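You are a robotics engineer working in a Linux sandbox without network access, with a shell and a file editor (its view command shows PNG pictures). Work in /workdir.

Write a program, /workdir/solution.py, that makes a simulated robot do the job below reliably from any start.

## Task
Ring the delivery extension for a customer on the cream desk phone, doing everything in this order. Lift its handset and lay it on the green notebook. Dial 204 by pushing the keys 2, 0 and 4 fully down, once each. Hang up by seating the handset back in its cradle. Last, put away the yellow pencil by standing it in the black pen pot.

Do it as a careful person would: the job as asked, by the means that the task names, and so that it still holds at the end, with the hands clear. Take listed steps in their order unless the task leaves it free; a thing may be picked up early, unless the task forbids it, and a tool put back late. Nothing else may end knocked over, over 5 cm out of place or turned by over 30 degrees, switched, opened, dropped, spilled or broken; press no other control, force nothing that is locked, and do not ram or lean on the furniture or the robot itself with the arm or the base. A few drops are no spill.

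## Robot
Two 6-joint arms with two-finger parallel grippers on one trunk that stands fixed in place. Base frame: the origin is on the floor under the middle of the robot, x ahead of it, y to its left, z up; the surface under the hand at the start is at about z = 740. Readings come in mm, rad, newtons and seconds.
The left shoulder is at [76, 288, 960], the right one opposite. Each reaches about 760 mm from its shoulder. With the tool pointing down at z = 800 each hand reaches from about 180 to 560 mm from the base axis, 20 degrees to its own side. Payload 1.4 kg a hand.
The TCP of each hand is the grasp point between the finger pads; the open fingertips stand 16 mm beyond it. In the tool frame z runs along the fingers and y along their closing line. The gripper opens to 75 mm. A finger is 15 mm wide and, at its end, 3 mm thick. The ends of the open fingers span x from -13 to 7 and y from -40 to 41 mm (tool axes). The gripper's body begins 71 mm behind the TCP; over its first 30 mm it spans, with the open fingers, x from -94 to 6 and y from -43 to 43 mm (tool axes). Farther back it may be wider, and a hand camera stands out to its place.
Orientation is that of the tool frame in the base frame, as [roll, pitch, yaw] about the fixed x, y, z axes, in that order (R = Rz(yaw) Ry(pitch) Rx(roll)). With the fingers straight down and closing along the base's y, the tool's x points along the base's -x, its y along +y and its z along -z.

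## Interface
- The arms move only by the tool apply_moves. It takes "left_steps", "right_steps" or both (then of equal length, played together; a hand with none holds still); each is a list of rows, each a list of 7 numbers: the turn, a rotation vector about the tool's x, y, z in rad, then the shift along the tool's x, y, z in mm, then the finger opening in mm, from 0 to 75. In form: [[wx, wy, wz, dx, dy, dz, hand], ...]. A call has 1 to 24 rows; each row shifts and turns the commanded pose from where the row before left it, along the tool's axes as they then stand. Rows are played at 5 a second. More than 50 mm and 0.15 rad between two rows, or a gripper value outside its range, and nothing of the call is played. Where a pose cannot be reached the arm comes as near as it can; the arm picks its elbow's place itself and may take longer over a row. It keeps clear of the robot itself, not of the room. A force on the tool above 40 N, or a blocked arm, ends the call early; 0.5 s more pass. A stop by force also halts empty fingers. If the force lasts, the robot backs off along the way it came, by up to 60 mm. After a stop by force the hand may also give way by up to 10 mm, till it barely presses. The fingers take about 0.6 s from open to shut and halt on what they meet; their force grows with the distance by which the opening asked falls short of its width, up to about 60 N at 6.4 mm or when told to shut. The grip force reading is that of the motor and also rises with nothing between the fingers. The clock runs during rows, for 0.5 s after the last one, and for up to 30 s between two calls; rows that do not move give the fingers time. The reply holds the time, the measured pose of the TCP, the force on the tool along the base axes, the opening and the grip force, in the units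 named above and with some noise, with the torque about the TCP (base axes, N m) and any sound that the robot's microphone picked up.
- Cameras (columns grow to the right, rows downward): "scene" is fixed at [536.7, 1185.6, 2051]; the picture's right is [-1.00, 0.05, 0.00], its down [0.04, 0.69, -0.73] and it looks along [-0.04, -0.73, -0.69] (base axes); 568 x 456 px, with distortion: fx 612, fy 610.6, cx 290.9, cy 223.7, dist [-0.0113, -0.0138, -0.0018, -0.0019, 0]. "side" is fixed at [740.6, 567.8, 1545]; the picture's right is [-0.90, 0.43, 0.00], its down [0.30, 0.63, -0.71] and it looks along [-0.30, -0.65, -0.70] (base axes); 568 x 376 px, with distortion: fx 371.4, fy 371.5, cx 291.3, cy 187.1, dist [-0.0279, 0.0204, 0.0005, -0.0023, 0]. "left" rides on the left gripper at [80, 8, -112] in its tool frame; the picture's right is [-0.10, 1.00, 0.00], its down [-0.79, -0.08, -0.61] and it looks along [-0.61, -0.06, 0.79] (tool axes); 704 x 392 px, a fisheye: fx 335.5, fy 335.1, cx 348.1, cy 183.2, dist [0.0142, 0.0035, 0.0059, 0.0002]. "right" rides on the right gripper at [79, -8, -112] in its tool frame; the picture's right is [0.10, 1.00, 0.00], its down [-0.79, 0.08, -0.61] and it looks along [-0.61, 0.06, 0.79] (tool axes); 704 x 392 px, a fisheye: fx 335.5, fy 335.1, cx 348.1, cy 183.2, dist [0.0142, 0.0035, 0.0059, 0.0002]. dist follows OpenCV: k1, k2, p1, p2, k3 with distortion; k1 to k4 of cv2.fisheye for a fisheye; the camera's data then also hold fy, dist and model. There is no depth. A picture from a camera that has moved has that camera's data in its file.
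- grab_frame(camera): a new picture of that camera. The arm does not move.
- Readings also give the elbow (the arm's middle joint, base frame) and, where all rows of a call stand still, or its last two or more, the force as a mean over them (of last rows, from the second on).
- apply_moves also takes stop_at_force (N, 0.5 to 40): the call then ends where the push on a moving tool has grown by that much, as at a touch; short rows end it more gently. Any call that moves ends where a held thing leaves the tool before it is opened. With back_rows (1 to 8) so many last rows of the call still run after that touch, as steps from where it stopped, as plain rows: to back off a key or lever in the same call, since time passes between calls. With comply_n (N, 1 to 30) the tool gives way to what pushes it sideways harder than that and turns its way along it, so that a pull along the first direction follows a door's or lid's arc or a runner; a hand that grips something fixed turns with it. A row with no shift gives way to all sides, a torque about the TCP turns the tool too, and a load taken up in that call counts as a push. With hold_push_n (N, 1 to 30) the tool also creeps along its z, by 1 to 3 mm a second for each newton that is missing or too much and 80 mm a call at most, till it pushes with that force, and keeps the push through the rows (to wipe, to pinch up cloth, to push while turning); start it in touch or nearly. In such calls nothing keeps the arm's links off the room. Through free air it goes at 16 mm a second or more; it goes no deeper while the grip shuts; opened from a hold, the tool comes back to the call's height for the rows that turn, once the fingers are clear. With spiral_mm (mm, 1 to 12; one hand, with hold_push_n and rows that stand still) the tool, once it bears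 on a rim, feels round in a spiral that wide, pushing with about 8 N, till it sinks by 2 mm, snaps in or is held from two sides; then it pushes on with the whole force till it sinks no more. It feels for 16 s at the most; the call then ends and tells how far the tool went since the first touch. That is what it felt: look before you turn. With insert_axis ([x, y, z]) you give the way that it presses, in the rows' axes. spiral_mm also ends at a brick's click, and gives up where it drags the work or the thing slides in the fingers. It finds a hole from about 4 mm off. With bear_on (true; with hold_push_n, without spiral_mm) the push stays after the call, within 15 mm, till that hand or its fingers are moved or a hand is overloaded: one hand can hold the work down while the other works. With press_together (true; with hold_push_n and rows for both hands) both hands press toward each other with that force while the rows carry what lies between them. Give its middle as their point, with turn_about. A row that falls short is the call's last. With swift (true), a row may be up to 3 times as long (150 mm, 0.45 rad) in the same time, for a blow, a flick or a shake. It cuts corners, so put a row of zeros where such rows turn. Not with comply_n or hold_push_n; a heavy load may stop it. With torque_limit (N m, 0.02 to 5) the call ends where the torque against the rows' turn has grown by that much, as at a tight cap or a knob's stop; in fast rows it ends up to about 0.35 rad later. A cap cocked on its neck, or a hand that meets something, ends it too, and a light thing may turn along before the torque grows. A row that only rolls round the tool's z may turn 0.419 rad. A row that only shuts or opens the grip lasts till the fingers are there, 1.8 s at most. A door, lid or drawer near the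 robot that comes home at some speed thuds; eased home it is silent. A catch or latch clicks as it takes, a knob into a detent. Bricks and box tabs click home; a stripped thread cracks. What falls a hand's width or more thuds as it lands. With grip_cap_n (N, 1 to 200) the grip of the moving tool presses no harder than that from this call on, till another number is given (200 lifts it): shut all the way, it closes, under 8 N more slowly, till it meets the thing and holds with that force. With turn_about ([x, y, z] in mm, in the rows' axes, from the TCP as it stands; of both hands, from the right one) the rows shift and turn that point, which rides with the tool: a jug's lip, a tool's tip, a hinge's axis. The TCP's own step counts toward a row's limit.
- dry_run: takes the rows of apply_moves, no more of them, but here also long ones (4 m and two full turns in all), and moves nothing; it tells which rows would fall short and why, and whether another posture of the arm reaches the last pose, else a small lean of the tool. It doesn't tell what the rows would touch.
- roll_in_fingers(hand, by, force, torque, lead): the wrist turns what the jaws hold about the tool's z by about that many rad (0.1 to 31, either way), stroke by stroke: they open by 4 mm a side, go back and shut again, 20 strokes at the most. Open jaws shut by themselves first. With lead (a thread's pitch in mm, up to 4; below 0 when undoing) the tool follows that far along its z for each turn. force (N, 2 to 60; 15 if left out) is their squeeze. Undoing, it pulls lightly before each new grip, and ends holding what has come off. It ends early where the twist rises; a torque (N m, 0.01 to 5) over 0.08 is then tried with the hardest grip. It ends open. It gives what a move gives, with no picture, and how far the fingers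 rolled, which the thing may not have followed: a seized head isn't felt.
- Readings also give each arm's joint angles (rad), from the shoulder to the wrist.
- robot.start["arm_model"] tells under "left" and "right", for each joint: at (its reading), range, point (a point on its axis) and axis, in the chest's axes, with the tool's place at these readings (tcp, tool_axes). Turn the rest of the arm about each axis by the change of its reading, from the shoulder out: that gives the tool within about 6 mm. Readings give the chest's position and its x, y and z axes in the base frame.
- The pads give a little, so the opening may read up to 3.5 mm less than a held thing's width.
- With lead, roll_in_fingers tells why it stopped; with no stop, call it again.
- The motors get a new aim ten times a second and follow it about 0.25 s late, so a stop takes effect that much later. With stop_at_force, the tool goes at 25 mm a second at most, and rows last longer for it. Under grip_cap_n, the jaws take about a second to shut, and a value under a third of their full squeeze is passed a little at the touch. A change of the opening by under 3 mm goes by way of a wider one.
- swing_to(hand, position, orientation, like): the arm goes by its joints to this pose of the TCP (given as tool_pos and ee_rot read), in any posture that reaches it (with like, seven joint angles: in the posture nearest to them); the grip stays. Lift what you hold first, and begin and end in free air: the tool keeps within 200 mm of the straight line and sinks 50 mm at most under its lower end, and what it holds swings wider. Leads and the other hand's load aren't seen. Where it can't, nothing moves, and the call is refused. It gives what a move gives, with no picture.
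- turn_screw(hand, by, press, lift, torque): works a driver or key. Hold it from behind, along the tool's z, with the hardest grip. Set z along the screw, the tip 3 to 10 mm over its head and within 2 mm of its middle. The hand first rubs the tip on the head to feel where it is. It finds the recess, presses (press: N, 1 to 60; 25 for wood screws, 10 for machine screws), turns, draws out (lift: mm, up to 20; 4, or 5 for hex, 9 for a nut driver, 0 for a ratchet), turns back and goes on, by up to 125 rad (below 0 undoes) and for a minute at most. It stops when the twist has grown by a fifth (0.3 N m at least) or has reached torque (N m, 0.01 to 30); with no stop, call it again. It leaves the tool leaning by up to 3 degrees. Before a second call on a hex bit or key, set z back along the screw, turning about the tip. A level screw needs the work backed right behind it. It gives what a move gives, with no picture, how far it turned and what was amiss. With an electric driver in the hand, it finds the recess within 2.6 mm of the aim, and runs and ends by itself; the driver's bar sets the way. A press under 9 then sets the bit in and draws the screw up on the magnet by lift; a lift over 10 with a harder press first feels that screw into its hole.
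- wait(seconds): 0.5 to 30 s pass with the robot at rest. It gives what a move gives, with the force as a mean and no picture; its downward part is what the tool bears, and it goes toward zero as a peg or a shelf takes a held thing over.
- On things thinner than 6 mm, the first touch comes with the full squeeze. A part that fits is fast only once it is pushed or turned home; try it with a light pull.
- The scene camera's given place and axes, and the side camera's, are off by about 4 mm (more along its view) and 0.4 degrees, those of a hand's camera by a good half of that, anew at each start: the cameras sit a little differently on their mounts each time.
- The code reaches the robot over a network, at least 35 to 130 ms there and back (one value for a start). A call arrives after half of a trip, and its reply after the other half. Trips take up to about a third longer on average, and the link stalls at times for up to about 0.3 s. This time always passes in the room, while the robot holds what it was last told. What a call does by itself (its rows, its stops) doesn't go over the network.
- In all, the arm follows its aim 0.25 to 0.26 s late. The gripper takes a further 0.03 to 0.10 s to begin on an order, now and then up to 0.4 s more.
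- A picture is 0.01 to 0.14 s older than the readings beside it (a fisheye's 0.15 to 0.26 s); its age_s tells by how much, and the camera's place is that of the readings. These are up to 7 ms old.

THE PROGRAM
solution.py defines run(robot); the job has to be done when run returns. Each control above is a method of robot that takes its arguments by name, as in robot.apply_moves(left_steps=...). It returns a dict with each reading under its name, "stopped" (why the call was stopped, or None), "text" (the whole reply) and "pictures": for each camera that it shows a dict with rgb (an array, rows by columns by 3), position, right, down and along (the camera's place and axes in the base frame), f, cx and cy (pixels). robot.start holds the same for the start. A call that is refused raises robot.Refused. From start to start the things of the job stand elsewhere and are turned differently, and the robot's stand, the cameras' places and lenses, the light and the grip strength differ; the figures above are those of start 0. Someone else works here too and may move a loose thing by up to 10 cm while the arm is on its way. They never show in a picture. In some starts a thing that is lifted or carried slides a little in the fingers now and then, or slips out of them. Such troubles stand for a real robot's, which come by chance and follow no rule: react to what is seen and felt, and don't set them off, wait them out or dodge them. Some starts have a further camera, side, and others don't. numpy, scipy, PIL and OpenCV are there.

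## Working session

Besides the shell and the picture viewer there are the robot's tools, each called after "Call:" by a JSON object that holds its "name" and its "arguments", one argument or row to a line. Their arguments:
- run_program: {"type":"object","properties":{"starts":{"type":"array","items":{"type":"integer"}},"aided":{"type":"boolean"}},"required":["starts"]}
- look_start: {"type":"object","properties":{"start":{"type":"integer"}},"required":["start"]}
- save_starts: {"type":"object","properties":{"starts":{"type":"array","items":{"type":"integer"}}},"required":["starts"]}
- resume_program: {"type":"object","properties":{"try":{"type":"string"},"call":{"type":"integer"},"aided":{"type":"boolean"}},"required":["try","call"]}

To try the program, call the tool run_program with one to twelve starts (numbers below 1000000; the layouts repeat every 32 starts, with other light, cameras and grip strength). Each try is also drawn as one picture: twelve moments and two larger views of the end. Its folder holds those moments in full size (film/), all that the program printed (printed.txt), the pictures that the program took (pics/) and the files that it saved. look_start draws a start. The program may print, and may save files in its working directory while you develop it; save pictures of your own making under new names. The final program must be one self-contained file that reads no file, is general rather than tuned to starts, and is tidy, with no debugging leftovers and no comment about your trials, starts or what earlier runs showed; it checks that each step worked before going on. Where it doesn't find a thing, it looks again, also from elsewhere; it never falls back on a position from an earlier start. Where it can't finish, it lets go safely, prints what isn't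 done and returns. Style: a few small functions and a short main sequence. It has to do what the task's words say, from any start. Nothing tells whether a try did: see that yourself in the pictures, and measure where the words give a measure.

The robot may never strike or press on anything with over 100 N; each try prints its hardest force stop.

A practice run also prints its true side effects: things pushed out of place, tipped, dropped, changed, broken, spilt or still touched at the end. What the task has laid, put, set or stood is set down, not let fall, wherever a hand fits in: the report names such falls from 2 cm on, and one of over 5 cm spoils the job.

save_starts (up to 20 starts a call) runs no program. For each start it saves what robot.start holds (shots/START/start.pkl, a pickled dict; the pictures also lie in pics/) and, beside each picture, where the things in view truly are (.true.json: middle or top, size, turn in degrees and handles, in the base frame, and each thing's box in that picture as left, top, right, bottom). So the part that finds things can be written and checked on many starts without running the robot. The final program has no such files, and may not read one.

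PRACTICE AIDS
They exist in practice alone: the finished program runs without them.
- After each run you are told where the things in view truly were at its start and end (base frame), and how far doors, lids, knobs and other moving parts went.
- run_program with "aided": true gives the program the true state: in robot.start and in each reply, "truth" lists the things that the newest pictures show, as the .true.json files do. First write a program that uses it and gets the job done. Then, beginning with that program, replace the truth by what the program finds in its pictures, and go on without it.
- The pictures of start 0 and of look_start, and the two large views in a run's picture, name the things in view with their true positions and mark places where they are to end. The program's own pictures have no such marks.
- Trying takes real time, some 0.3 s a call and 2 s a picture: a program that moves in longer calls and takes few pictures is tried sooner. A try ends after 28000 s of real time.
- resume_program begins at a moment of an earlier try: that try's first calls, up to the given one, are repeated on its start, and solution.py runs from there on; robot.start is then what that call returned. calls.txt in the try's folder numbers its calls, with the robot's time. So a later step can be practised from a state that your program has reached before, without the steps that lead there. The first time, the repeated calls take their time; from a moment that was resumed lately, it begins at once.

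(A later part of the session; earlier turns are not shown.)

Call:
{"name": "run_program", "arguments": {
  "starts": [268,269,270,271,272,273,274,275,276,277,278,296]
}}

```text
start 268: the program ran to its end; ended at 347 s after 314 calls; force stops 0; side effects: none; picture: runs/043_start268/film.png
truly, at the start (base frame, mm): coaching phone handset middle [731.0, 89.0, 856.0], turned -90.0 degrees; notebook middle [442.0, 162.0, 746.0], turned -93.0 degrees; coaching phone two key middle [726.0, -14.0, 823.0], slid to 0.0 (shut 0.0, open 2.0); coaching phone zero key middle [691.0, -14.0, 780.0], slid to 0.0 (shut 0.0, open 2.0); coaching phone four key middle [715.0, 7.0, 809.0], slid to 0.0 (shut 0.0, open 2.0); coaching phone cradle top [746.0, 89.0, 844.0], turned -90.0 degrees; pencil middle [400.0, -91.0, 743.0], turned -180.0 degrees; pen pot middle [475.0, -216.0, 787.0], turned 90.0 degrees; ballpoint middle [453.0, -228.0, 805.0], turned 180.0 degrees; ballpoint middle [497.0, -228.0, 805.0], turned 180.0 degrees; sponge middle [610.0, -310.0, 756.0]; mug middle [640.0, -170.0, 787.0], turned 20.0 degrees; ticket card middle [620.0, -480.0, 740.0], turned -87.0 degrees; coaching phone speaker key middle [691.0, -69.0, 780.0], slid to 0.0 (shut 0.0, open 2.0); ink pad middle [764.0, -320.0, 748.0], turned -90.0 degrees; coaching phone mute key middle [708.0, -69.0, 801.0], slid to 0.0 (shut 0.0, open 2.0)
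truly, at the end (base frame, mm): coaching phone handset middle [731.0, 92.0, 856.0], turned -90.0 degrees; notebook middle [442.0, 162.0, 746.0], turned -93.0 degrees; coaching phone two key middle [727.0, -14.0, 823.0], slid to 0.0 (shut 0.0, open 2.0); coaching phone zero key middle [691.0, -14.0, 780.0], slid to 0.0 (shut 0.0, open 2.0); coaching phone four key middle [715.0, 7.0, 809.0], slid to 0.0 (shut 0.0, open 2.0); coaching phone cradle top [746.0, 89.0, 844.0], turned -90.0 degrees; pencil middle [497.0, -218.0, 818.0], turned 90.0 degrees; pen pot middle [477.0, -216.0, 787.0], turned 90.0 degrees; ballpoint middle [455.0, -228.0, 805.0], turned 180.0 degrees; ballpoint middle [507.0, -224.0, 803.0], turned 174.0 degrees
truly, parts that move: coaching phone two key slides from 0 (shut) to 2 (open) mm: 0 at the start, 0 to 1.5 on the way, 0 at the end; coaching phone zero key slides from 0 (shut) to 2 (open) mm: 0 at the start, 0 to 1.5 on the way, 0 at the end; coaching phone four key slides from 0 (shut) to 2 (open) mm: 0 at the start, 0 to 1.5 on the way, 0 at the end; coaching phone speaker key slides from 0 (shut) to 2 (open) mm: 0 at the start, 0 to 0 on the way, 0 at the end; coaching phone mute key slides from 0 (shut) to 2 (open) mm: 0 at the start, 0 to 0 on the way, 0 at the end; coaching phone hold key slides from 0 (shut) to 2 (open) mm: 0 at the start, 0 to 0 on the way, 0 at the end; coaching phone redial key slides from 0 (shut) to 2 (open) mm: 0 at the start, 0 to 0 on the way, 0 at the end; coaching phone star key slides from 0 (shut) to 2 (open) mm: 0 at the start, 0 to 0 on the way, 0 at the end

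start 269: the program ran to its end; ended at 346 s after 328 calls; force stops 0; side effects: none; picture: runs/043_start269/film.png
truly, at the start (base frame, mm): coaching phone handset middle [681.0, 89.0, 856.0], turned -90.0 degrees; notebook middle [410.0, 156.0, 746.0], turned -76.0 degrees; coaching phone two key middle [676.0, -14.0, 823.0], slid to 0.0 (shut 0.0, open 2.0); coaching phone zero key middle [641.0, -14.0, 780.0], slid to 0.0 (shut 0.0, open 2.0); coaching phone four key middle [665.0, 7.0, 809.0], slid to 0.0 (shut 0.0, open 2.0); coaching phone cradle top [696.0, 89.0, 844.0], turned -90.0 degrees; pencil middle [350.0, -91.0, 743.0], turned 180.0 degrees; pen pot middle [434.0, -252.0, 787.0], turned 109.0 degrees; ballpoint middle [417.0, -271.0, 805.0], turned -161.0 degrees; ballpoint middle [459.0, -257.0, 805.0], turned -161.0 degrees; mug middle [590.0, -170.0, 787.0], turned 20.0 degrees
truly, at the end (base frame, mm): coaching phone handset middle [681.0, 90.0, 856.0], turned -90.0 degrees; notebook middle [410.0, 156.0, 746.0], turned -76.0 degrees; coaching phone two key middle [676.0, -14.0, 823.0], slid to 0.0 (shut 0.0, open 2.0); coaching phone zero key middle [641.0, -14.0, 780.0], slid to 0.0 (shut 0.0, open 2.0); coaching phone four key middle [665.0, 7.0, 809.0], slid to 0.0 (shut 0.0, open 2.0); coaching phone cradle top [696.0, 89.0, 844.0], turned -90.0 degrees; pencil middle [454.0, -252.0, 818.0], turned 55.0 degrees; pen pot middle [434.0, -252.0, 787.0], turned 109.0 degrees; ballpoint middle [417.0, -271.0, 805.0], turned -161.0 degrees; ballpoint middle [465.0, -250.0, 803.0], turned -167.0 degrees; sponge middle [560.0, -310.0, 756.0]; mug middle [590.0, -170.0, 787.0], turned 20.0 degrees
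truly, parts that move: coaching phone two key slides from 0 (shut) to 2 (open) mm: 0 at the start, 0 to 1.5 on the way, 0 at the end; coaching phone zero key slides from 0 (shut) to 2 (open) mm: 0 at the start, 0 to 1.5 on the way, 0 at the end; coaching phone four key slides from 0 (shut) to 2 (open) mm: 0 at the start, 0 to 1.5 on the way, 0 at the end; coaching phone redial key slides from 0 (shut) to 2 (open) mm: 0 at the start, 0 to 0 on the way, 0 at the end; coaching phone star key slides from 0 (shut) to 2 (open) mm: 0 at the start, 0 to 0 on the way, 0 at the end; coaching phone seven key slides from 0 (shut) to 2 (open) mm: 0 at the start, 0 to 0 on the way, 0 at the end; coaching phone mail key slides from 0 (shut) to 2 (open) mm: 0 at the start, 0 to 0 on the way, 0 at the end; coaching phone eight key slides from 0 (shut) to 2 (open) mm: 0 at the start, 0 to 0 on the way, 0 at the end

start 270: the program ran to its end; ended at 493 s after 449 calls; force stops 0; side effects: none; picture: runs/043_start270/film.png
truly, at the start (base frame, mm): coaching phone handset middle [731.0, 89.0, 856.0], turned -90.0 degrees; notebook middle [440.0, 145.0, 746.0], turned -30.0 degrees; coaching phone two key middle [726.0, -14.0, 823.0], slid to 0.0 (shut 0.0, open 2.0); coaching phone zero key middle [691.0, -14.0, 780.0], slid to 0.0 (shut 0.0, open 2.0); coaching phone four key middle [715.0, 7.0, 809.0], slid to 0.0 (shut 0.0, open 2.0); coaching phone cradle top [746.0, 89.0, 844.0], turned -90.0 degrees; pencil middle [400.0, -91.0, 743.0], turned 180.0 degrees; pen pot middle [489.0, -277.0, 787.0], turned 4.0 degrees; ballpoint middle [475.0, -256.0, 805.0], turned 94.0 degrees; ballpoint middle [478.0, -300.0, 805.0], turned 94.0 degrees;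 coaching phone redial key middle [708.0, 38.0, 801.0], slid to 0.0 (shut 0.0, open 2.0); coaching phone mail key middle [726.0, 38.0, 823.0], slid to 0.0 (shut 0.0, open 2.0); return form middle [795.0, 350.0, 744.0], its own corners [[656.0, 458.0, 744.0], [656.0, 242.0, 745.0], [935.0, 242.0, 744.0], [935.0, 458.0, 744.0]], 100% lying open; coaching phone star key middle [691.0, 7.0, 780.0], slid to 0.0 (shut 0.0, open 2.0); coaching phone seven key middle [703.0, 7.0, 795.0], slid to 0.0 (shut 0.0, open 2.0); letter tray middle [795.0, 350.0, 772.0], turned -90.0 degrees
truly, at the end (base frame, mm): coaching phone handset middle [731.0, 93.0, 856.0], turned -90.0 degrees; notebook middle [440.0, 145.0, 746.0], turned -30.0 degrees; coaching phone two key middle [726.0, -14.0, 823.0], slid to 0.0 (shut 0.0, open 2.0); coaching phone zero key middle [691.0, -14.0, 780.0], slid to 0.0 (shut 0.0, open 2.0); coaching phone four key middle [715.0, 7.0, 809.0], slid to 0.0 (shut 0.0, open 2.0); coaching phone cradle top [746.0, 89.0, 844.0], turned -90.0 degrees; pencil middle [510.0, -287.0, 818.0], turned 94.0 degrees; pen pot middle [491.0, -278.0, 787.0], turned 4.0 degrees; ballpoint middle [480.0, -300.0, 805.0], turned 94.0 degrees; ballpoint middle [477.0, -256.0, 805.0], turned 94.0 degrees
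truly, parts that move: coaching phone two key slides from 0 (shut) to 2 (open) mm: 0 at the start, 0 to 1.5 on the way, 0 at the end; coaching phone zero key slides from 0 (shut) to 2 (open) mm: 0 at the start, 0 to 1.5 on the way, 0 at the end; coaching phone four key slides from 0 (shut) to 2 (open) mm: 0 at the start, 0 to 1.5 on the way, 0 at the end; coaching phone redial key slides from 0 (shut) to 2 (open) mm: 0 at the start, 0 to 0 on the way, 0 at the end; coaching phone mail key slides from 0 (shut) to 2 (open) mm: 0 at the start, 0 to 0 on the way, 0 at the end; coaching phone star key slides from 0 (shut) to 2 (open) mm: 0 at the start, 0 to 0 on the way, 0 at the end; coaching phone seven key slides from 0 (shut) to 2 (open) mm: 0 at the start, 0 to 0 on the way, 0 at the end; coaching phone eight key slides from 0 (shut) to 2 (open) mm: 0 at the start, 0 to 0 on the way, 0 at the end

start 271: the program ran to its end; ended at 338 s after 300 calls; force stops 0; side effects: none; picture: runs/043_start271/film.png
truly, at the start (base frame, mm): coaching phone handset middle [731.0, -11.0, 856.0], turned -90.0 degrees; notebook middle [398.0, 103.0, 746.0], turned 94.0 degrees; coaching phone two key middle [726.0, -114.0, 823.0], slid to 0.0 (shut 0.0, open 2.0); coaching phone zero key middle [691.0, -114.0, 780.0], slid to 0.0 (shut 0.0, open 2.0); coaching phone four key middle [715.0, -93.0, 809.0], slid to 0.0 (shut 0.0, open 2.0); coaching phone cradle top [746.0, -11.0, 844.0], turned -90.0 degrees; pencil middle [400.0, -191.0, 743.0], turned 180.0 degrees; pen pot middle [475.0, -366.0, 787.0], turned 31.0 degrees; ballpoint middle [453.0, -354.0, 805.0], turned 121.0 degrees; ballpoint middle [476.0, -391.0, 805.0], turned 121.0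 degrees; mug middle [640.0, -270.0, 787.0], turned 20.0 degrees
truly, at the end (base frame, mm): coaching phone handset middle [731.0, -11.0, 856.0], turned -90.0 degrees; notebook middle [398.0, 103.0, 746.0], turned 94.0 degrees; coaching phone two key middle [726.0, -114.0, 823.0], slid to 0.0 (shut 0.0, open 2.0); coaching phone zero key middle [691.0, -114.0, 780.0], slid to 0.0 (shut 0.0, open 2.0); coaching phone four key middle [715.0, -93.0, 809.0], slid to 0.0 (shut 0.0, open 2.0); coaching phone cradle top [746.0, -11.0, 844.0], turned -90.0 degrees; pencil middle [494.0, -361.0, 818.0], turned 67.0 degrees; pen pot middle [475.0, -366.0, 787.0], turned 31.0 degrees; ballpoint middle [453.0, -354.0, 805.0], turned 121.0 degrees; ballpoint middle [476.0, -391.0, 805.0], turned 121.0 degrees
truly, parts that move: coaching phone two key slides from 0 (shut) to 2 (open) mm: 0 at the start, 0 to 1.5 on the way, 0 at the end; coaching phone zero key slides from 0 (shut) to 2 (open) mm: 0 at the start, 0 to 1.5 on the way, 0 at the end; coaching phone four key slides from 0 (shut) to 2 (open) mm: 0 at the start, 0 to 1.5 on the way, 0 at the end; coaching phone speaker key slides from 0 (shut) to 2 (open) mm: 0 at the start, 0 to 0 on the way, 0 at the end; coaching phone hash key slides from 0 (shut) to 2 (open) mm: 0 at the start, 0 to 0 on the way, 0 at the end; coaching phone star key slides from 0 (shut) to 2 (open) mm: 0 at the start, 0 to 0 on the way, 0 at the end; coaching phone nine key slides from 0 (shut) to 2 (open) mm: 0 at the start, 0 to 0 on the way, 0 at the end; coaching phone eight key slides from 0 (shut) to 2 (open) mm: 0 at the start, 0 to 0 on the way, 0 at the end

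start 272: the program ran to its end; ended at 498 s after 475 calls; force stops 0; side effects: none; picture: runs/043_start272/film.png
truly, at the start (base frame, mm): coaching phone handset middle [681.0, 39.0, 856.0], turned -90.0 degrees; notebook middle [420.0, 137.0, 746.0], turned -120.0 degrees; coaching phone two key middle [676.0, -64.0, 823.0], slid to 0.0 (shut 0.0, open 2.0); coaching phone zero key middle [641.0, -64.0, 780.0], slid to 0.0 (shut 0.0, open 2.0); coaching phone four key middle [665.0, -43.0, 809.0], slid to 0.0 (shut 0.0, open 2.0); coaching phone cradle top [696.0, 39.0, 844.0], turned -90.0 degrees; pencil middle [350.0, -141.0, 743.0], turned 180.0 degrees; pen pot middle [455.0, -236.0, 787.0], turned 105.0 degrees; ballpoint middle [437.0, -254.0, 805.0], turned -165.0 degrees; ballpoint middle [479.0, -242.0, 805.0], turned -165.0 degrees; mug middle [590.0, -220.0, 787.0], turned 20.0 degrees; sponge middle [560.0, -360.0, 756.0]; coaching phone speaker key middle [641.0, -119.0, 780.0], slid to 0.0 (shut 0.0, open 2.0); coaching phone mute key middle [658.0, -119.0, 801.0], slid to 0.0 (shut 0.0, open 2.0); coaching phone hash key middle [641.0, -85.0, 780.0], slid to 0.0 (shut 0.0, open 2.0); coaching phone hold key middle [676.0, -119.0, 823.0], slid to 0.0 (shut 0.0, open 2.0)
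truly, at the end (base frame, mm): coaching phone handset middle [681.0, 39.0, 856.0], turned -90.0 degrees; notebook middle [420.0, 137.0, 746.0], turned -120.0 degrees; coaching phone two key middle [677.0, -64.0, 823.0], slid to 0.0 (shut 0.0, open 2.0); coaching phone zero key middle [641.0, -64.0, 780.0], slid to 0.0 (shut 0.0, open 2.0); coaching phone four key middle [665.0, -43.0, 809.0], slid to 0.0 (shut 0.0, open 2.0); coaching phone cradle top [697.0, 39.0, 844.0], turned -90.0 degrees; pencil middle [476.0, -240.0, 818.0], turned 106.0 degrees; pen pot middle [455.0, -236.0, 787.0], turned 105.0 degrees; ballpoint middle [437.0, -254.0, 805.0], turned -165.0 degrees; ballpoint middle [487.0, -236.0, 803.0], turned -172.0 degrees; mug middle [590.0, -220.0, 787.0], turned 20.0 degrees; sponge middle [560.0, -360.0, 756.0]
truly, parts that move: coaching phone two key slides from 0 (shut) to 2 (open) mm: 0 at the start, 0 to 1.5 on the way, 0 at the end; coaching phone zero key slides from 0 (shut) to 2 (open) mm: 0 at the start, 0 to 1.5 on the way, 0 at the end; coaching phone four key slides from 0 (shut) to 2 (open) mm: 0 at the start, 0 to 1.5 on the way, 0 at the end; coaching phone speaker key slides from 0 (shut) to 2 (open) mm: 0 at the start, 0 to 0 on the way, 0 at the end; coaching phone mute key slides from 0 (shut) to 2 (open) mm: 0 at the start, 0 to 0 on the way, 0 at the end; coaching phone hash key slides from 0 (shut) to 2 (open) mm: 0 at the start, 0 to 0 on the way, 0 at the end; coaching phone hold key slides from 0 (shut) to 2 (open) mm: 0 at the start, 0 to 0 on the way, 0 at the end; coaching phone redial key slides from 0 (shut) to 2 (open) mm: 0 at the start, 0 to 0 on the way, 0 at the end

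start 273: the program ran to its end; ended at 335 s after 307 calls; force stops 0; side effects: none; picture: runs/043_start273/film.png
truly, at the start (base frame, mm): coaching phone handset middle [681.0, -11.0, 856.0], turned -90.0 degrees; notebook middle [474.0, -28.0, 746.0], turned -162.0 degrees; coaching phone two key middle [676.0, -114.0, 823.0], slid to 0.0 (shut 0.0, open 2.0); coaching phone zero key middle [641.0, -114.0, 780.0], slid to 0.0 (shut 0.0, open 2.0); coaching phone four key middle [665.0, -93.0, 809.0], slid to 0.0 (shut 0.0, open 2.0); coaching phone cradle top [696.0, -11.0, 844.0], turned -90.0 degrees; pencil middle [350.0, -191.0, 743.0], turned -180.0 degrees; pen pot middle [422.0, -272.0, 787.0], turned -57.0 degrees; ballpoint middle [397.0, -274.0, 805.0], turned 33.0 degrees; ballpoint middle [434.0, -250.0, 805.0], turned 33.0 degrees; mug middle [590.0, -270.0, 787.0], turned 20.0 degrees
truly, at the end (base frame, mm): coaching phone handset middle [681.0, -8.0, 856.0], turned -90.0 degrees; notebook middle [474.0, -28.0, 746.0], turned -162.0 degrees; coaching phone two key middle [676.0, -114.0, 823.0], slid to 0.0 (shut 0.0, open 2.0); coaching phone zero key middle [641.0, -114.0, 780.0], slid to 0.0 (shut 0.0, open 2.0); coaching phone four key middle [665.0, -93.0, 809.0], slid to 0.0 (shut 0.0, open 2.0); coaching phone cradle top [696.0, -11.0, 844.0], turned -90.0 degrees; pencil middle [439.0, -263.0, 818.0], turned 97.0 degrees; pen pot middle [422.0, -272.0, 787.0], turned -57.0 degrees; ballpoint middle [397.0, -274.0, 805.0], turned 33.0 degrees; ballpoint middle [434.0, -250.0, 805.0], turned 33.0 degrees; mug middle [590.0, -270.0, 787.0], turned 20.0 degrees; sponge middle [560.0, -410.0, 756.0]
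truly, parts that move: coaching phone two key slides from 0 (shut) to 2 (open) mm: 0 at the start, 0 to 1.5 on the way, 0 at the end; coaching phone zero key slides from 0 (shut) to 2 (open) mm: 0 at the start, 0 to 1.5 on the way, 0 at the end; coaching phone four key slides from 0 (shut) to 2 (open) mm: 0 at the start, 0 to 1.5 on the way, 0 at the end; coaching phone redial key slides from 0 (shut) to 2 (open) mm: 0 at the start, 0 to 0 on the way, 0 at the end; coaching phone mail key slides from 0 (shut) to 2 (open) mm: 0 at the start, 0 to 0 on the way, 0 at the end; coaching phone star key slides from 0 (shut) to 2 (open) mm: 0 at the start, 0 to 0 on the way, 0 at the end; coaching phone seven key slides from 0 (shut) to 2 (open) mm: 0 at the start, 0 to 0 on the way, 0 at the end; coaching phone one key slides from 0 (shut) to 2 (open) mm: 0 at the start, 0 to 0 on the way, 0 at the end

start 274: the program ran to its end; ended at 94 s after 68 calls; force stops 0; side effects: none; picture: runs/043_start274/film.png
truly, at the start (base frame, mm): coaching phone handset middle [681.0, 139.0, 856.0], turned -90.0 degrees; notebook middle [362.0, 312.0, 746.0], turned -56.0 degrees; coaching phone two key middle [676.0, 36.0, 823.0], slid to 0.0 (shut 0.0, open 2.0); coaching phone zero key middle [641.0, 36.0, 780.0], slid to 0.0 (shut 0.0, open 2.0); coaching phone four key middle [665.0, 57.0, 809.0], slid to 0.0 (shut 0.0, open 2.0); coaching phone cradle top [696.0, 139.0, 844.0], turned -90.0 degrees; pencil middle [350.0, -41.0, 743.0], turned -180.0 degrees; pen pot middle [398.0, -224.0, 787.0], turned -70.0 degrees; ballpoint middle [373.0, -220.0, 805.0], turned 20.0 degrees; ballpoint middle [415.0, -205.0, 805.0], turned 20.0 degrees;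 sponge middle [560.0, -260.0, 756.0]; ticket card middle [570.0, -430.0, 740.0], turned -87.0 degrees; mug middle [590.0, -120.0, 787.0], turned 20.0 degrees; ink pad middle [714.0, -270.0, 748.0], turned -90.0 degrees; extension card middle [560.0, -590.0, 740.0], turned -94.0 degrees; pencil middle [715.0, -445.0, 743.0], turned 178.0 degrees
truly, at the end (base frame, mm): coaching phone handset middle [681.0, 139.0, 856.0], turned -90.0 degrees; notebook middle [362.0, 312.0, 746.0], turned -56.0 degrees; coaching phone two key middle [676.0, 36.0, 823.0], slid to 0.0 (shut 0.0, open 2.0); coaching phone zero key middle [641.0, 36.0, 780.0], slid to 0.0 (shut 0.0, open 2.0); coaching phone four key middle [665.0, 57.0, 809.0], slid to 0.0 (shut 0.0, open 2.0); coaching phone cradle top [696.0, 139.0, 844.0], turned -90.0 degrees; pencil middle [350.0, -41.0, 743.0], turned -180.0 degrees; pen pot middle [398.0, -224.0, 787.0], turned -70.0 degrees; ballpoint middle [373.0, -220.0, 805.0], turned 20.0 degrees; ballpoint middle [415.0, -205.0, 805.0], turned 20.0 degrees; sponge middle [560.0, -260.0, 756.0]
truly, parts that move: coaching phone two key slides from 0 (shut) to 2 (open) mm: 0 at the start, 0 to 0 on the way, 0 at the end; coaching phone zero key slides from 0 (shut) to 2 (open) mm: 0 at the start, 0 to 0 on the way, 0 at the end; coaching phone four key slides from 0 (shut) to 2 (open) mm: 0 at the start, 0 to 0 on the way, 0 at the end; coaching phone redial key slides from 0 (shut) to 2 (open) mm: 0 at the start, 0 to 0 on the way, 0 at the end; coaching phone star key slides from 0 (shut) to 2 (open) mm: 0 at the start, 0 to 0 on the way, 0 at the end; coaching phone seven key slides from 0 (shut) to 2 (open) mm: 0 at the start, 0 to 0 on the way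, 0 at the end; coaching phone mail key slides from 0 (shut) to 2 (open) mm: 0 at the start, 0 to 0 on the way, 0 at the end; coaching phone eight key slides from 0 (shut) to 2 (open) mm: 0 at the start, 0 to 0 on the way, 0 at the end
Not done: get ready, lay the handset on the notebook, dial 204, hang up, stand the pencil in the pot (the phone was not found).

start 275: the program ran to its end; ended at 349 s after 333 calls; force stops 0; side effects: none; picture: runs/043_start275/film.png
truly, at the start (base frame, mm): coaching phone handset middle [731.0, 39.0, 856.0], turned -90.0 degrees; notebook middle [435.0, 177.0, 746.0], turned -156.0 degrees; coaching phone two key middle [726.0, -64.0, 823.0], slid to 0.0 (shut 0.0, open 2.0); coaching phone zero key middle [691.0, -64.0, 780.0], slid to 0.0 (shut 0.0, open 2.0); coaching phone four key middle [715.0, -43.0, 809.0], slid to 0.0 (shut 0.0, open 2.0); coaching phone cradle top [746.0, 39.0, 844.0], turned -90.0 degrees; pencil middle [400.0, -141.0, 743.0], turned 180.0 degrees; pen pot middle [454.0, -305.0, 787.0], turned 75.0 degrees; ballpoint middle [429.0, -311.0, 805.0], turned 165.0 degrees; ballpoint middle [472.0, -323.0, 805.0], turned 165.0 degrees
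truly, at the end (base frame, mm): coaching phone handset middle [731.0, 40.0, 856.0], turned -90.0 degrees; notebook middle [435.0, 177.0, 746.0], turned -156.0 degrees; coaching phone two key middle [727.0, -64.0, 823.0], slid to 0.0 (shut 0.0, open 2.0); coaching phone zero key middle [691.0, -64.0, 780.0], slid to 0.0 (shut 0.0, open 2.0); coaching phone four key middle [715.0, -43.0, 809.0], slid to 0.0 (shut 0.0, open 2.0); coaching phone cradle top [746.0, 39.0, 844.0], turned -90.0 degrees; pencil middle [477.0, -316.0, 818.0], turned 128.0 degrees; pen pot middle [460.0, -307.0, 787.0], turned 75.0 degrees; ballpoint middle [437.0, -309.0, 803.0], turned 163.0 degrees; ballpoint middle [487.0, -322.0, 803.0], turned 159.0 degrees
truly, parts that move: coaching phone two key slides from 0 (shut) to 2 (open) mm: 0 at the start, 0 to 1.5 on the way, 0 at the end; coaching phone zero key slides from 0 (shut) to 2 (open) mm: 0 at the start, 0 to 1.5 on the way, 0 at the end; coaching phone four key slides from 0 (shut) to 2 (open) mm: 0 at the start, 0 to 1.5 on the way, 0 at the end; coaching phone redial key slides from 0 (shut) to 2 (open) mm: 0 at the start, 0 to 0 on the way, 0 at the end; coaching phone star key slides from 0 (shut) to 2 (open) mm: 0 at the start, 0 to 0 on the way, 0 at the end; coaching phone mail key slides from 0 (shut) to 2 (open) mm: 0 at the start, 0 to 0 on the way, 0 at the end; coaching phone seven key slides from 0 (shut) to 2 (open) mm: 0 at the start, 0 to 0 on the way, 0 at the end; coaching phone speaker key slides from 0 (shut) to 2 (open) mm: 0 at the start, 0 to 0 on the way, 0 at the end

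start 276: the program ran to its end; ended at 351 s after 321 calls; force stops 0; side effects: none; picture: runs/043_start276/film.png
truly, at the start (base frame, mm): coaching phone handset middle [681.0, -11.0, 856.0], turned -90.0 degrees; notebook middle [342.0, 117.0, 746.0], turned 88.0 degrees; coaching phone two key middle [676.0, -114.0, 823.0], slid to 0.0 (shut 0.0, open 2.0); coaching phone zero key middle [641.0, -114.0, 780.0], slid to 0.0 (shut 0.0, open 2.0); coaching phone four key middle [665.0, -93.0, 809.0], slid to 0.0 (shut 0.0, open 2.0); coaching phone cradle top [696.0, -11.0, 844.0], turned -90.0 degrees; pencil middle [350.0, -191.0, 743.0], turned 180.0 degrees; pen pot middle [409.0, -359.0, 787.0], turned -38.0 degrees; ballpoint middle [413.0, -334.0, 805.0], turned 52.0 degrees; ballpoint middle [386.0, -369.0, 805.0], turned 52.0 degrees; mug middle [590.0, -270.0, 787.0], turned 20.0 degrees; coaching phone speaker key middle [641.0, -169.0, 780.0], slid to 0.0 (shut 0.0, open 2.0); coaching phone hash key middle [641.0, -135.0, 780.0], slid to 0.0 (shut 0.0, open 2.0); coaching phone mute key middle [658.0, -169.0, 801.0], slid to 0.0 (shut 0.0, open 2.0); coaching phone nine key middle [653.0, -135.0, 795.0], slid to 0.0 (shut 0.0, open 2.0); coaching phone eight key middle [653.0, -114.0, 795.0], slid to 0.0 (shut 0.0, open 2.0)
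truly, at the end (base frame, mm): coaching phone handset middle [681.0, -9.0, 856.0], turned -90.0 degrees; notebook middle [342.0, 117.0, 746.0], turned 88.0 degrees; coaching phone two key middle [676.0, -114.0, 823.0], slid to 0.0 (shut 0.0, open 2.0); coaching phone zero key middle [641.0, -114.0, 780.0], slid to 0.0 (shut 0.0, open 2.0); coaching phone four key middle [665.0, -93.0, 809.0], slid to 0.0 (shut 0.0, open 2.0); coaching phone cradle top [696.0, -11.0, 844.0], turned -90.0 degrees; pencil middle [427.0, -378.0, 818.0], turned 106.0 degrees; pen pot middle [415.0, -363.0, 787.0], turned -38.0 degrees; ballpoint middle [395.0, -376.0, 803.0], turned 52.0 degrees; ballpoint middle [422.0, -341.0, 803.0], turned 51.0 degrees; mug middle [590.0, -270.0, 787.0], turned 20.0 degrees; sponge middle [560.0, -410.0, 756.0]
truly, parts that move: coaching phone two key slides from 0 (shut) to 2 (open) mm: 0 at the start, 0 to 1.5 on the way, 0 at the end; coaching phone zero key slides from 0 (shut) to 2 (open) mm: 0 at the start, 0 to 1.5 on the way, 0 at the end; coaching phone four key slides from 0 (shut) to 2 (open) mm: 0 at the start, 0 to 1.5 on the way, 0 at the end; coaching phone speaker key slides from 0 (shut) to 2 (open) mm: 0 at the start, 0 to 0 on the way, 0 at the end; coaching phone hash key slides from 0 (shut) to 2 (open) mm: 0 at the start, 0 to 0 on the way, 0 at the end; coaching phone mute key slides from 0 (shut) to 2 (open) mm: 0 at the start, 0 to 0 on the way, 0 at the end; coaching phone nine key slides from 0 (shut) to 2 (open) mm: 0 at the start, 0 to 0 on the way, 0 at the end; coaching phone eight key slides from 0 (shut) to 2 (open) mm: 0 at the start, 0 to 0 on the way, 0 at the end

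start 277: the program ran to its end; ended at 339 s after 320 calls; force stops 0; side effects: none; picture: runs/043_start277/film.png
truly, at the start (base frame, mm): coaching phone handset middle [681.0, 89.0, 856.0], turned -90.0 degrees; notebook middle [395.0, 262.0, 746.0], turned -129.0 degrees; coaching phone two key middle [676.0, -14.0, 823.0], slid to 0.0 (shut 0.0, open 2.0); coaching phone zero key middle [641.0, -14.0, 780.0], slid to 0.0 (shut 0.0, open 2.0); coaching phone four key middle [665.0, 7.0, 809.0], slid to 0.0 (shut 0.0, open 2.0); coaching phone cradle top [696.0, 89.0, 844.0], turned -90.0 degrees; pencil middle [350.0, -91.0, 743.0], turned 180.0 degrees; pen pot middle [434.0, -232.0, 787.0], turned 72.0 degrees; ballpoint middle [409.0, -237.0, 805.0], turned 162.0 degrees; ballpoint middle [451.0, -251.0, 805.0], turned 162.0 degrees; mug middle [590.0, -170.0, 787.0], turned 20.0 degrees
truly, at the end (base frame, mm): coaching phone handset middle [682.0, 92.0, 856.0], turned -90.0 degrees; notebook middle [395.0, 262.0, 746.0], turned -129.0 degrees; coaching phone two key middle [677.0, -14.0, 823.0], slid to 0.0 (shut 0.0, open 2.0); coaching phone zero key middle [641.0, -13.0, 780.0], slid to 0.0 (shut 0.0, open 2.0); coaching phone four key middle [665.0, 7.0, 809.0], slid to 0.0 (shut 0.0, open 2.0); coaching phone cradle top [697.0, 89.0, 844.0], turned -90.0 degrees; pencil middle [454.0, -250.0, 817.0], turned 92.0 degrees; pen pot middle [440.0, -235.0, 787.0], turned 73.0 degrees; ballpoint middle [417.0, -237.0, 803.0], turned 163.0 degrees; ballpoint middle [468.0, -252.0, 803.0], turned 156.0 degrees; sponge middle [560.0, -310.0, 756.0]; mug middle [590.0, -170.0, 787.0], turned 20.0 degrees
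truly, parts that move: coaching phone two key slides from 0 (shut) to 2 (open) mm: 0 at the start, 0 to 1.5 on the way, 0 at the end; coaching phone zero key slides from 0 (shut) to 2 (open) mm: 0 at the start, 0 to 1.5 on the way, 0 at the end; coaching phone four key slides from 0 (shut) to 2 (open) mm: 0 at the start, 0 to 1.5 on the way, 0 at the end; coaching phone redial key slides from 0 (shut) to 2 (open) mm: 0 at the start, 0 to 0 on the way, 0 at the end; coaching phone star key slides from 0 (shut) to 2 (open) mm: 0 at the start, 0 to 0 on the way, 0 at the end; coaching phone seven key slides from 0 (shut) to 2 (open) mm: 0 at the start, 0 to 0 on the way, 0 at the end; coaching phone mail key slides from 0 (shut) to 2 (open) mm: 0 at the start, 0 to 0 on the way, 0 at the end; coaching phone eight key slides from 0 (shut) to 2 (open) mm: 0 at the start, 0 to 0 on the way, 0 at the end

start 278: the program ran to its end; ended at 331 s after 311 calls; force stops 0; side effects: none; picture: runs/043_start278/film.png
truly, at the start (base frame, mm): coaching phone handset middle [681.0, 89.0, 856.0], turned -90.0 degrees; notebook middle [425.0, 269.0, 746.0], turned 89.0 degrees; coaching phone two key middle [676.0, -14.0, 823.0], slid to 0.0 (shut 0.0, open 2.0); coaching phone zero key middle [641.0, -14.0, 780.0], slid to 0.0 (shut 0.0, open 2.0); coaching phone four key middle [665.0, 7.0, 809.0], slid to 0.0 (shut 0.0, open 2.0); coaching phone cradle top [696.0, 89.0, 844.0], turned -90.0 degrees; pencil middle [350.0, -91.0, 743.0], turned -180.0 degrees; pen pot middle [435.0, -219.0, 787.0], turned 152.0 degrees; ballpoint middle [435.0, -244.0, 805.0], turned -118.0 degrees; ballpoint middle [456.0, -205.0, 805.0], turned -118.0 degrees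; sponge middle [560.0, -310.0, 756.0]; mug middle [590.0, -170.0, 787.0], turned 20.0 degrees; ticket card middle [570.0, -480.0, 740.0], turned -87.0 degrees; ink pad middle [714.0, -320.0, 748.0], turned -90.0 degrees; coaching phone speaker key middle [641.0, -69.0, 780.0], slid to 0.0 (shut 0.0, open 2.0); coaching phone mute key middle [658.0, -69.0, 801.0], slid to 0.0 (shut 0.0, open 2.0)
truly, at the end (base frame, mm): coaching phone handset middle [681.0, 90.0, 856.0], turned -90.0 degrees; notebook middle [425.0, 269.0, 746.0], turned 89.0 degrees; coaching phone two key middle [676.0, -14.0, 823.0], slid to 0.0 (shut 0.0, open 2.0); coaching phone zero key middle [641.0, -14.0, 780.0], slid to 0.0 (shut 0.0, open 2.0); coaching phone four key middle [665.0, 7.0, 809.0], slid to 0.0 (shut 0.0, open 2.0); coaching phone cradle top [696.0, 89.0, 844.0], turned -90.0 degrees; pencil middle [451.0, -232.0, 818.0], turned 115.0 degrees; pen pot middle [436.0, -219.0, 787.0], turned 152.0 degrees; ballpoint middle [436.0, -244.0, 805.0], turned -118.0 degrees; ballpoint middle [457.0, -206.0, 805.0], turned -118.0 degrees; sponge middle [560.0, -310.0, 756.0]; mug middle [590.0, -170.0, 787.0], turned 20.0 degrees
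truly, parts that move: coaching phone two key slides from 0 (shut) to 2 (open) mm: 0 at the start, 0 to 1.5 on the way, 0 at the end; coaching phone zero key slides from 0 (shut) to 2 (open) mm: 0 at the start, 0 to 1.5 on the way, 0 at the end; coaching phone four key slides from 0 (shut) to 2 (open) mm: 0 at the start, 0 to 1.5 on the way, 0 at the end; coaching phone speaker key slides from 0 (shut) to 2 (open) mm: 0 at the start, 0 to 0 on the way, 0 at the end; coaching phone mute key slides from 0 (shut) to 2 (open) mm: 0 at the start, 0 to 0 on the way, 0 at the end; coaching phone redial key slides from 0 (shut) to 2 (open) mm: 0 at the start, 0 to 0 on the way, 0 at the end; coaching phone star key slides from 0 (shut) to 2 (open) mm: 0 at the start, 0 to 0 on the way, 0 at the end; coaching phone seven key slides from 0 (shut) to 2 (open) mm: 0 at the start, 0 to 0 on the way, 0 at the end

start 296: the program ran to its end; ended at 345 s after 303 calls; force stops 0; side effects: none; picture: runs/043_start296/film.png
truly, at the start (base frame, mm): coaching phone handset middle [489.0, 474.0, 856.0], turned -45.0 degrees; notebook middle [388.0, 293.0, 746.0], turned -44.0 degrees; coaching phone two key middle [559.0, 398.0, 823.0], slid to 0.0 (shut 0.0, open 2.0); coaching phone zero key middle [534.0, 372.0, 780.0], slid to 0.0 (shut 0.0, open 2.0); coaching phone four key middle [536.0, 404.0, 809.0], slid to 0.0 (shut 0.0, open 2.0); coaching phone cradle top [500.0, 484.0, 844.0], turned -45.0 degrees; pencil middle [383.0, 112.0, 743.0], turned -135.0 degrees; pen pot middle [511.0, 81.0, 787.0], turned 105.0 degrees; return form middle [350.0, 704.0, 744.0], its own corners [[175.0, 681.0, 744.0], [328.0, 529.0, 745.0], [525.0, 726.0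, 744.0], [372.0, 879.0, 744.0]], 100% lying open; letter tray middle [350.0, 704.0, 772.0], turned -45.0 degrees; ballpoint middle [493.0, 64.0, 805.0], turned -165.0 degrees; ballpoint middle [536.0, 75.0, 805.0], turned -165.0 degrees; coaching phone mail key middle [522.0, 434.0, 823.0], slid to 0.0 (shut 0.0, open 2.0); coaching phone redial key middle [509.0, 422.0, 801.0], slid to 0.0 (shut 0.0, open 2.0)
truly, at the end (base frame, mm): coaching phone handset middle [487.0, 476.0, 856.0], turned -45.0 degrees; notebook middle [388.0, 293.0, 746.0], turned -44.0 degrees; coaching phone two key middle [559.0, 398.0, 823.0], slid to 0.0 (shut 0.0, open 2.0); coaching phone zero key middle [534.0, 373.0, 780.0], slid to 0.0 (shut 0.0, open 2.0); coaching phone four key middle [536.0, 404.0, 809.0], slid to 0.0 (shut 0.0, open 2.0); coaching phone cradle top [500.0, 484.0, 844.0], turned -45.0 degrees; pencil middle [532.0, 79.0, 818.0], turned 106.0 degrees; pen pot middle [511.0, 81.0, 787.0], turned 105.0 degrees; coaching phone mail key middle [522.0, 435.0, 823.0], slid to 0.0 (shut 0.0, open 2.0); coaching phone redial key middle [509.0, 422.0, 801.0], slid to 0.0 (shut 0.0, open 2.0); coaching phone one key middle [544.0, 413.0, 823.0], slid to 0.0 (shut 0.0, open 2.0); coaching phone seven key middle [527.0, 396.0, 795.0], slid to 0.0 (shut 0.0, open 2.0); coaching phone five key middle [551.0, 389.0, 809.0], slid to 0.0 (shut 0.0, open 2.0); coaching phone star key middle [519.0, 387.0, 780.0], slid to 0.0 (shut 0.0, open 2.0); coaching phone eight key middle [542.0, 381.0, 795.0], slid to 0.0 (shut 0.0, open 2.0); coaching phone three key middle [574.0, 383.0, 823.0], slid to 0.0 (shut 0.0, open 2.0)
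truly, parts that move: coaching phone two key slides from 0 (shut) to 2 (open) mm: 0 at the start, 0 to 1.5 on the way, 0 at the end; coaching phone zero key slides from 0 (shut) to 2 (open) mm: 0 at the start, 0 to 1.5 on the way, 0 at the end; coaching phone four key slides from 0 (shut) to 2 (open) mm: 0 at the start, 0 to 1.5 on the way, 0 at the end; coaching phone mail key slides from 0 (shut) to 2 (open) mm: 0 at the start, 0 to 0 on the way, 0 at the end; coaching phone redial key slides from 0 (shut) to 2 (open) mm: 0 at the start, 0 to 0 on the way, 0 at the end; coaching phone one key slides from 0 (shut) to 2 (open) mm: 0 at the start, 0 to 0 on the way, 0 at the end; coaching phone seven key slides from 0 (shut) to 2 (open) mm: 0 at the start, 0 to 0 on the way, 0 at the end; coaching phone five key slides from 0 (shut) to 2 (open) mm: 0 at the start, 0 to 0 on the way, 0 at the end
```

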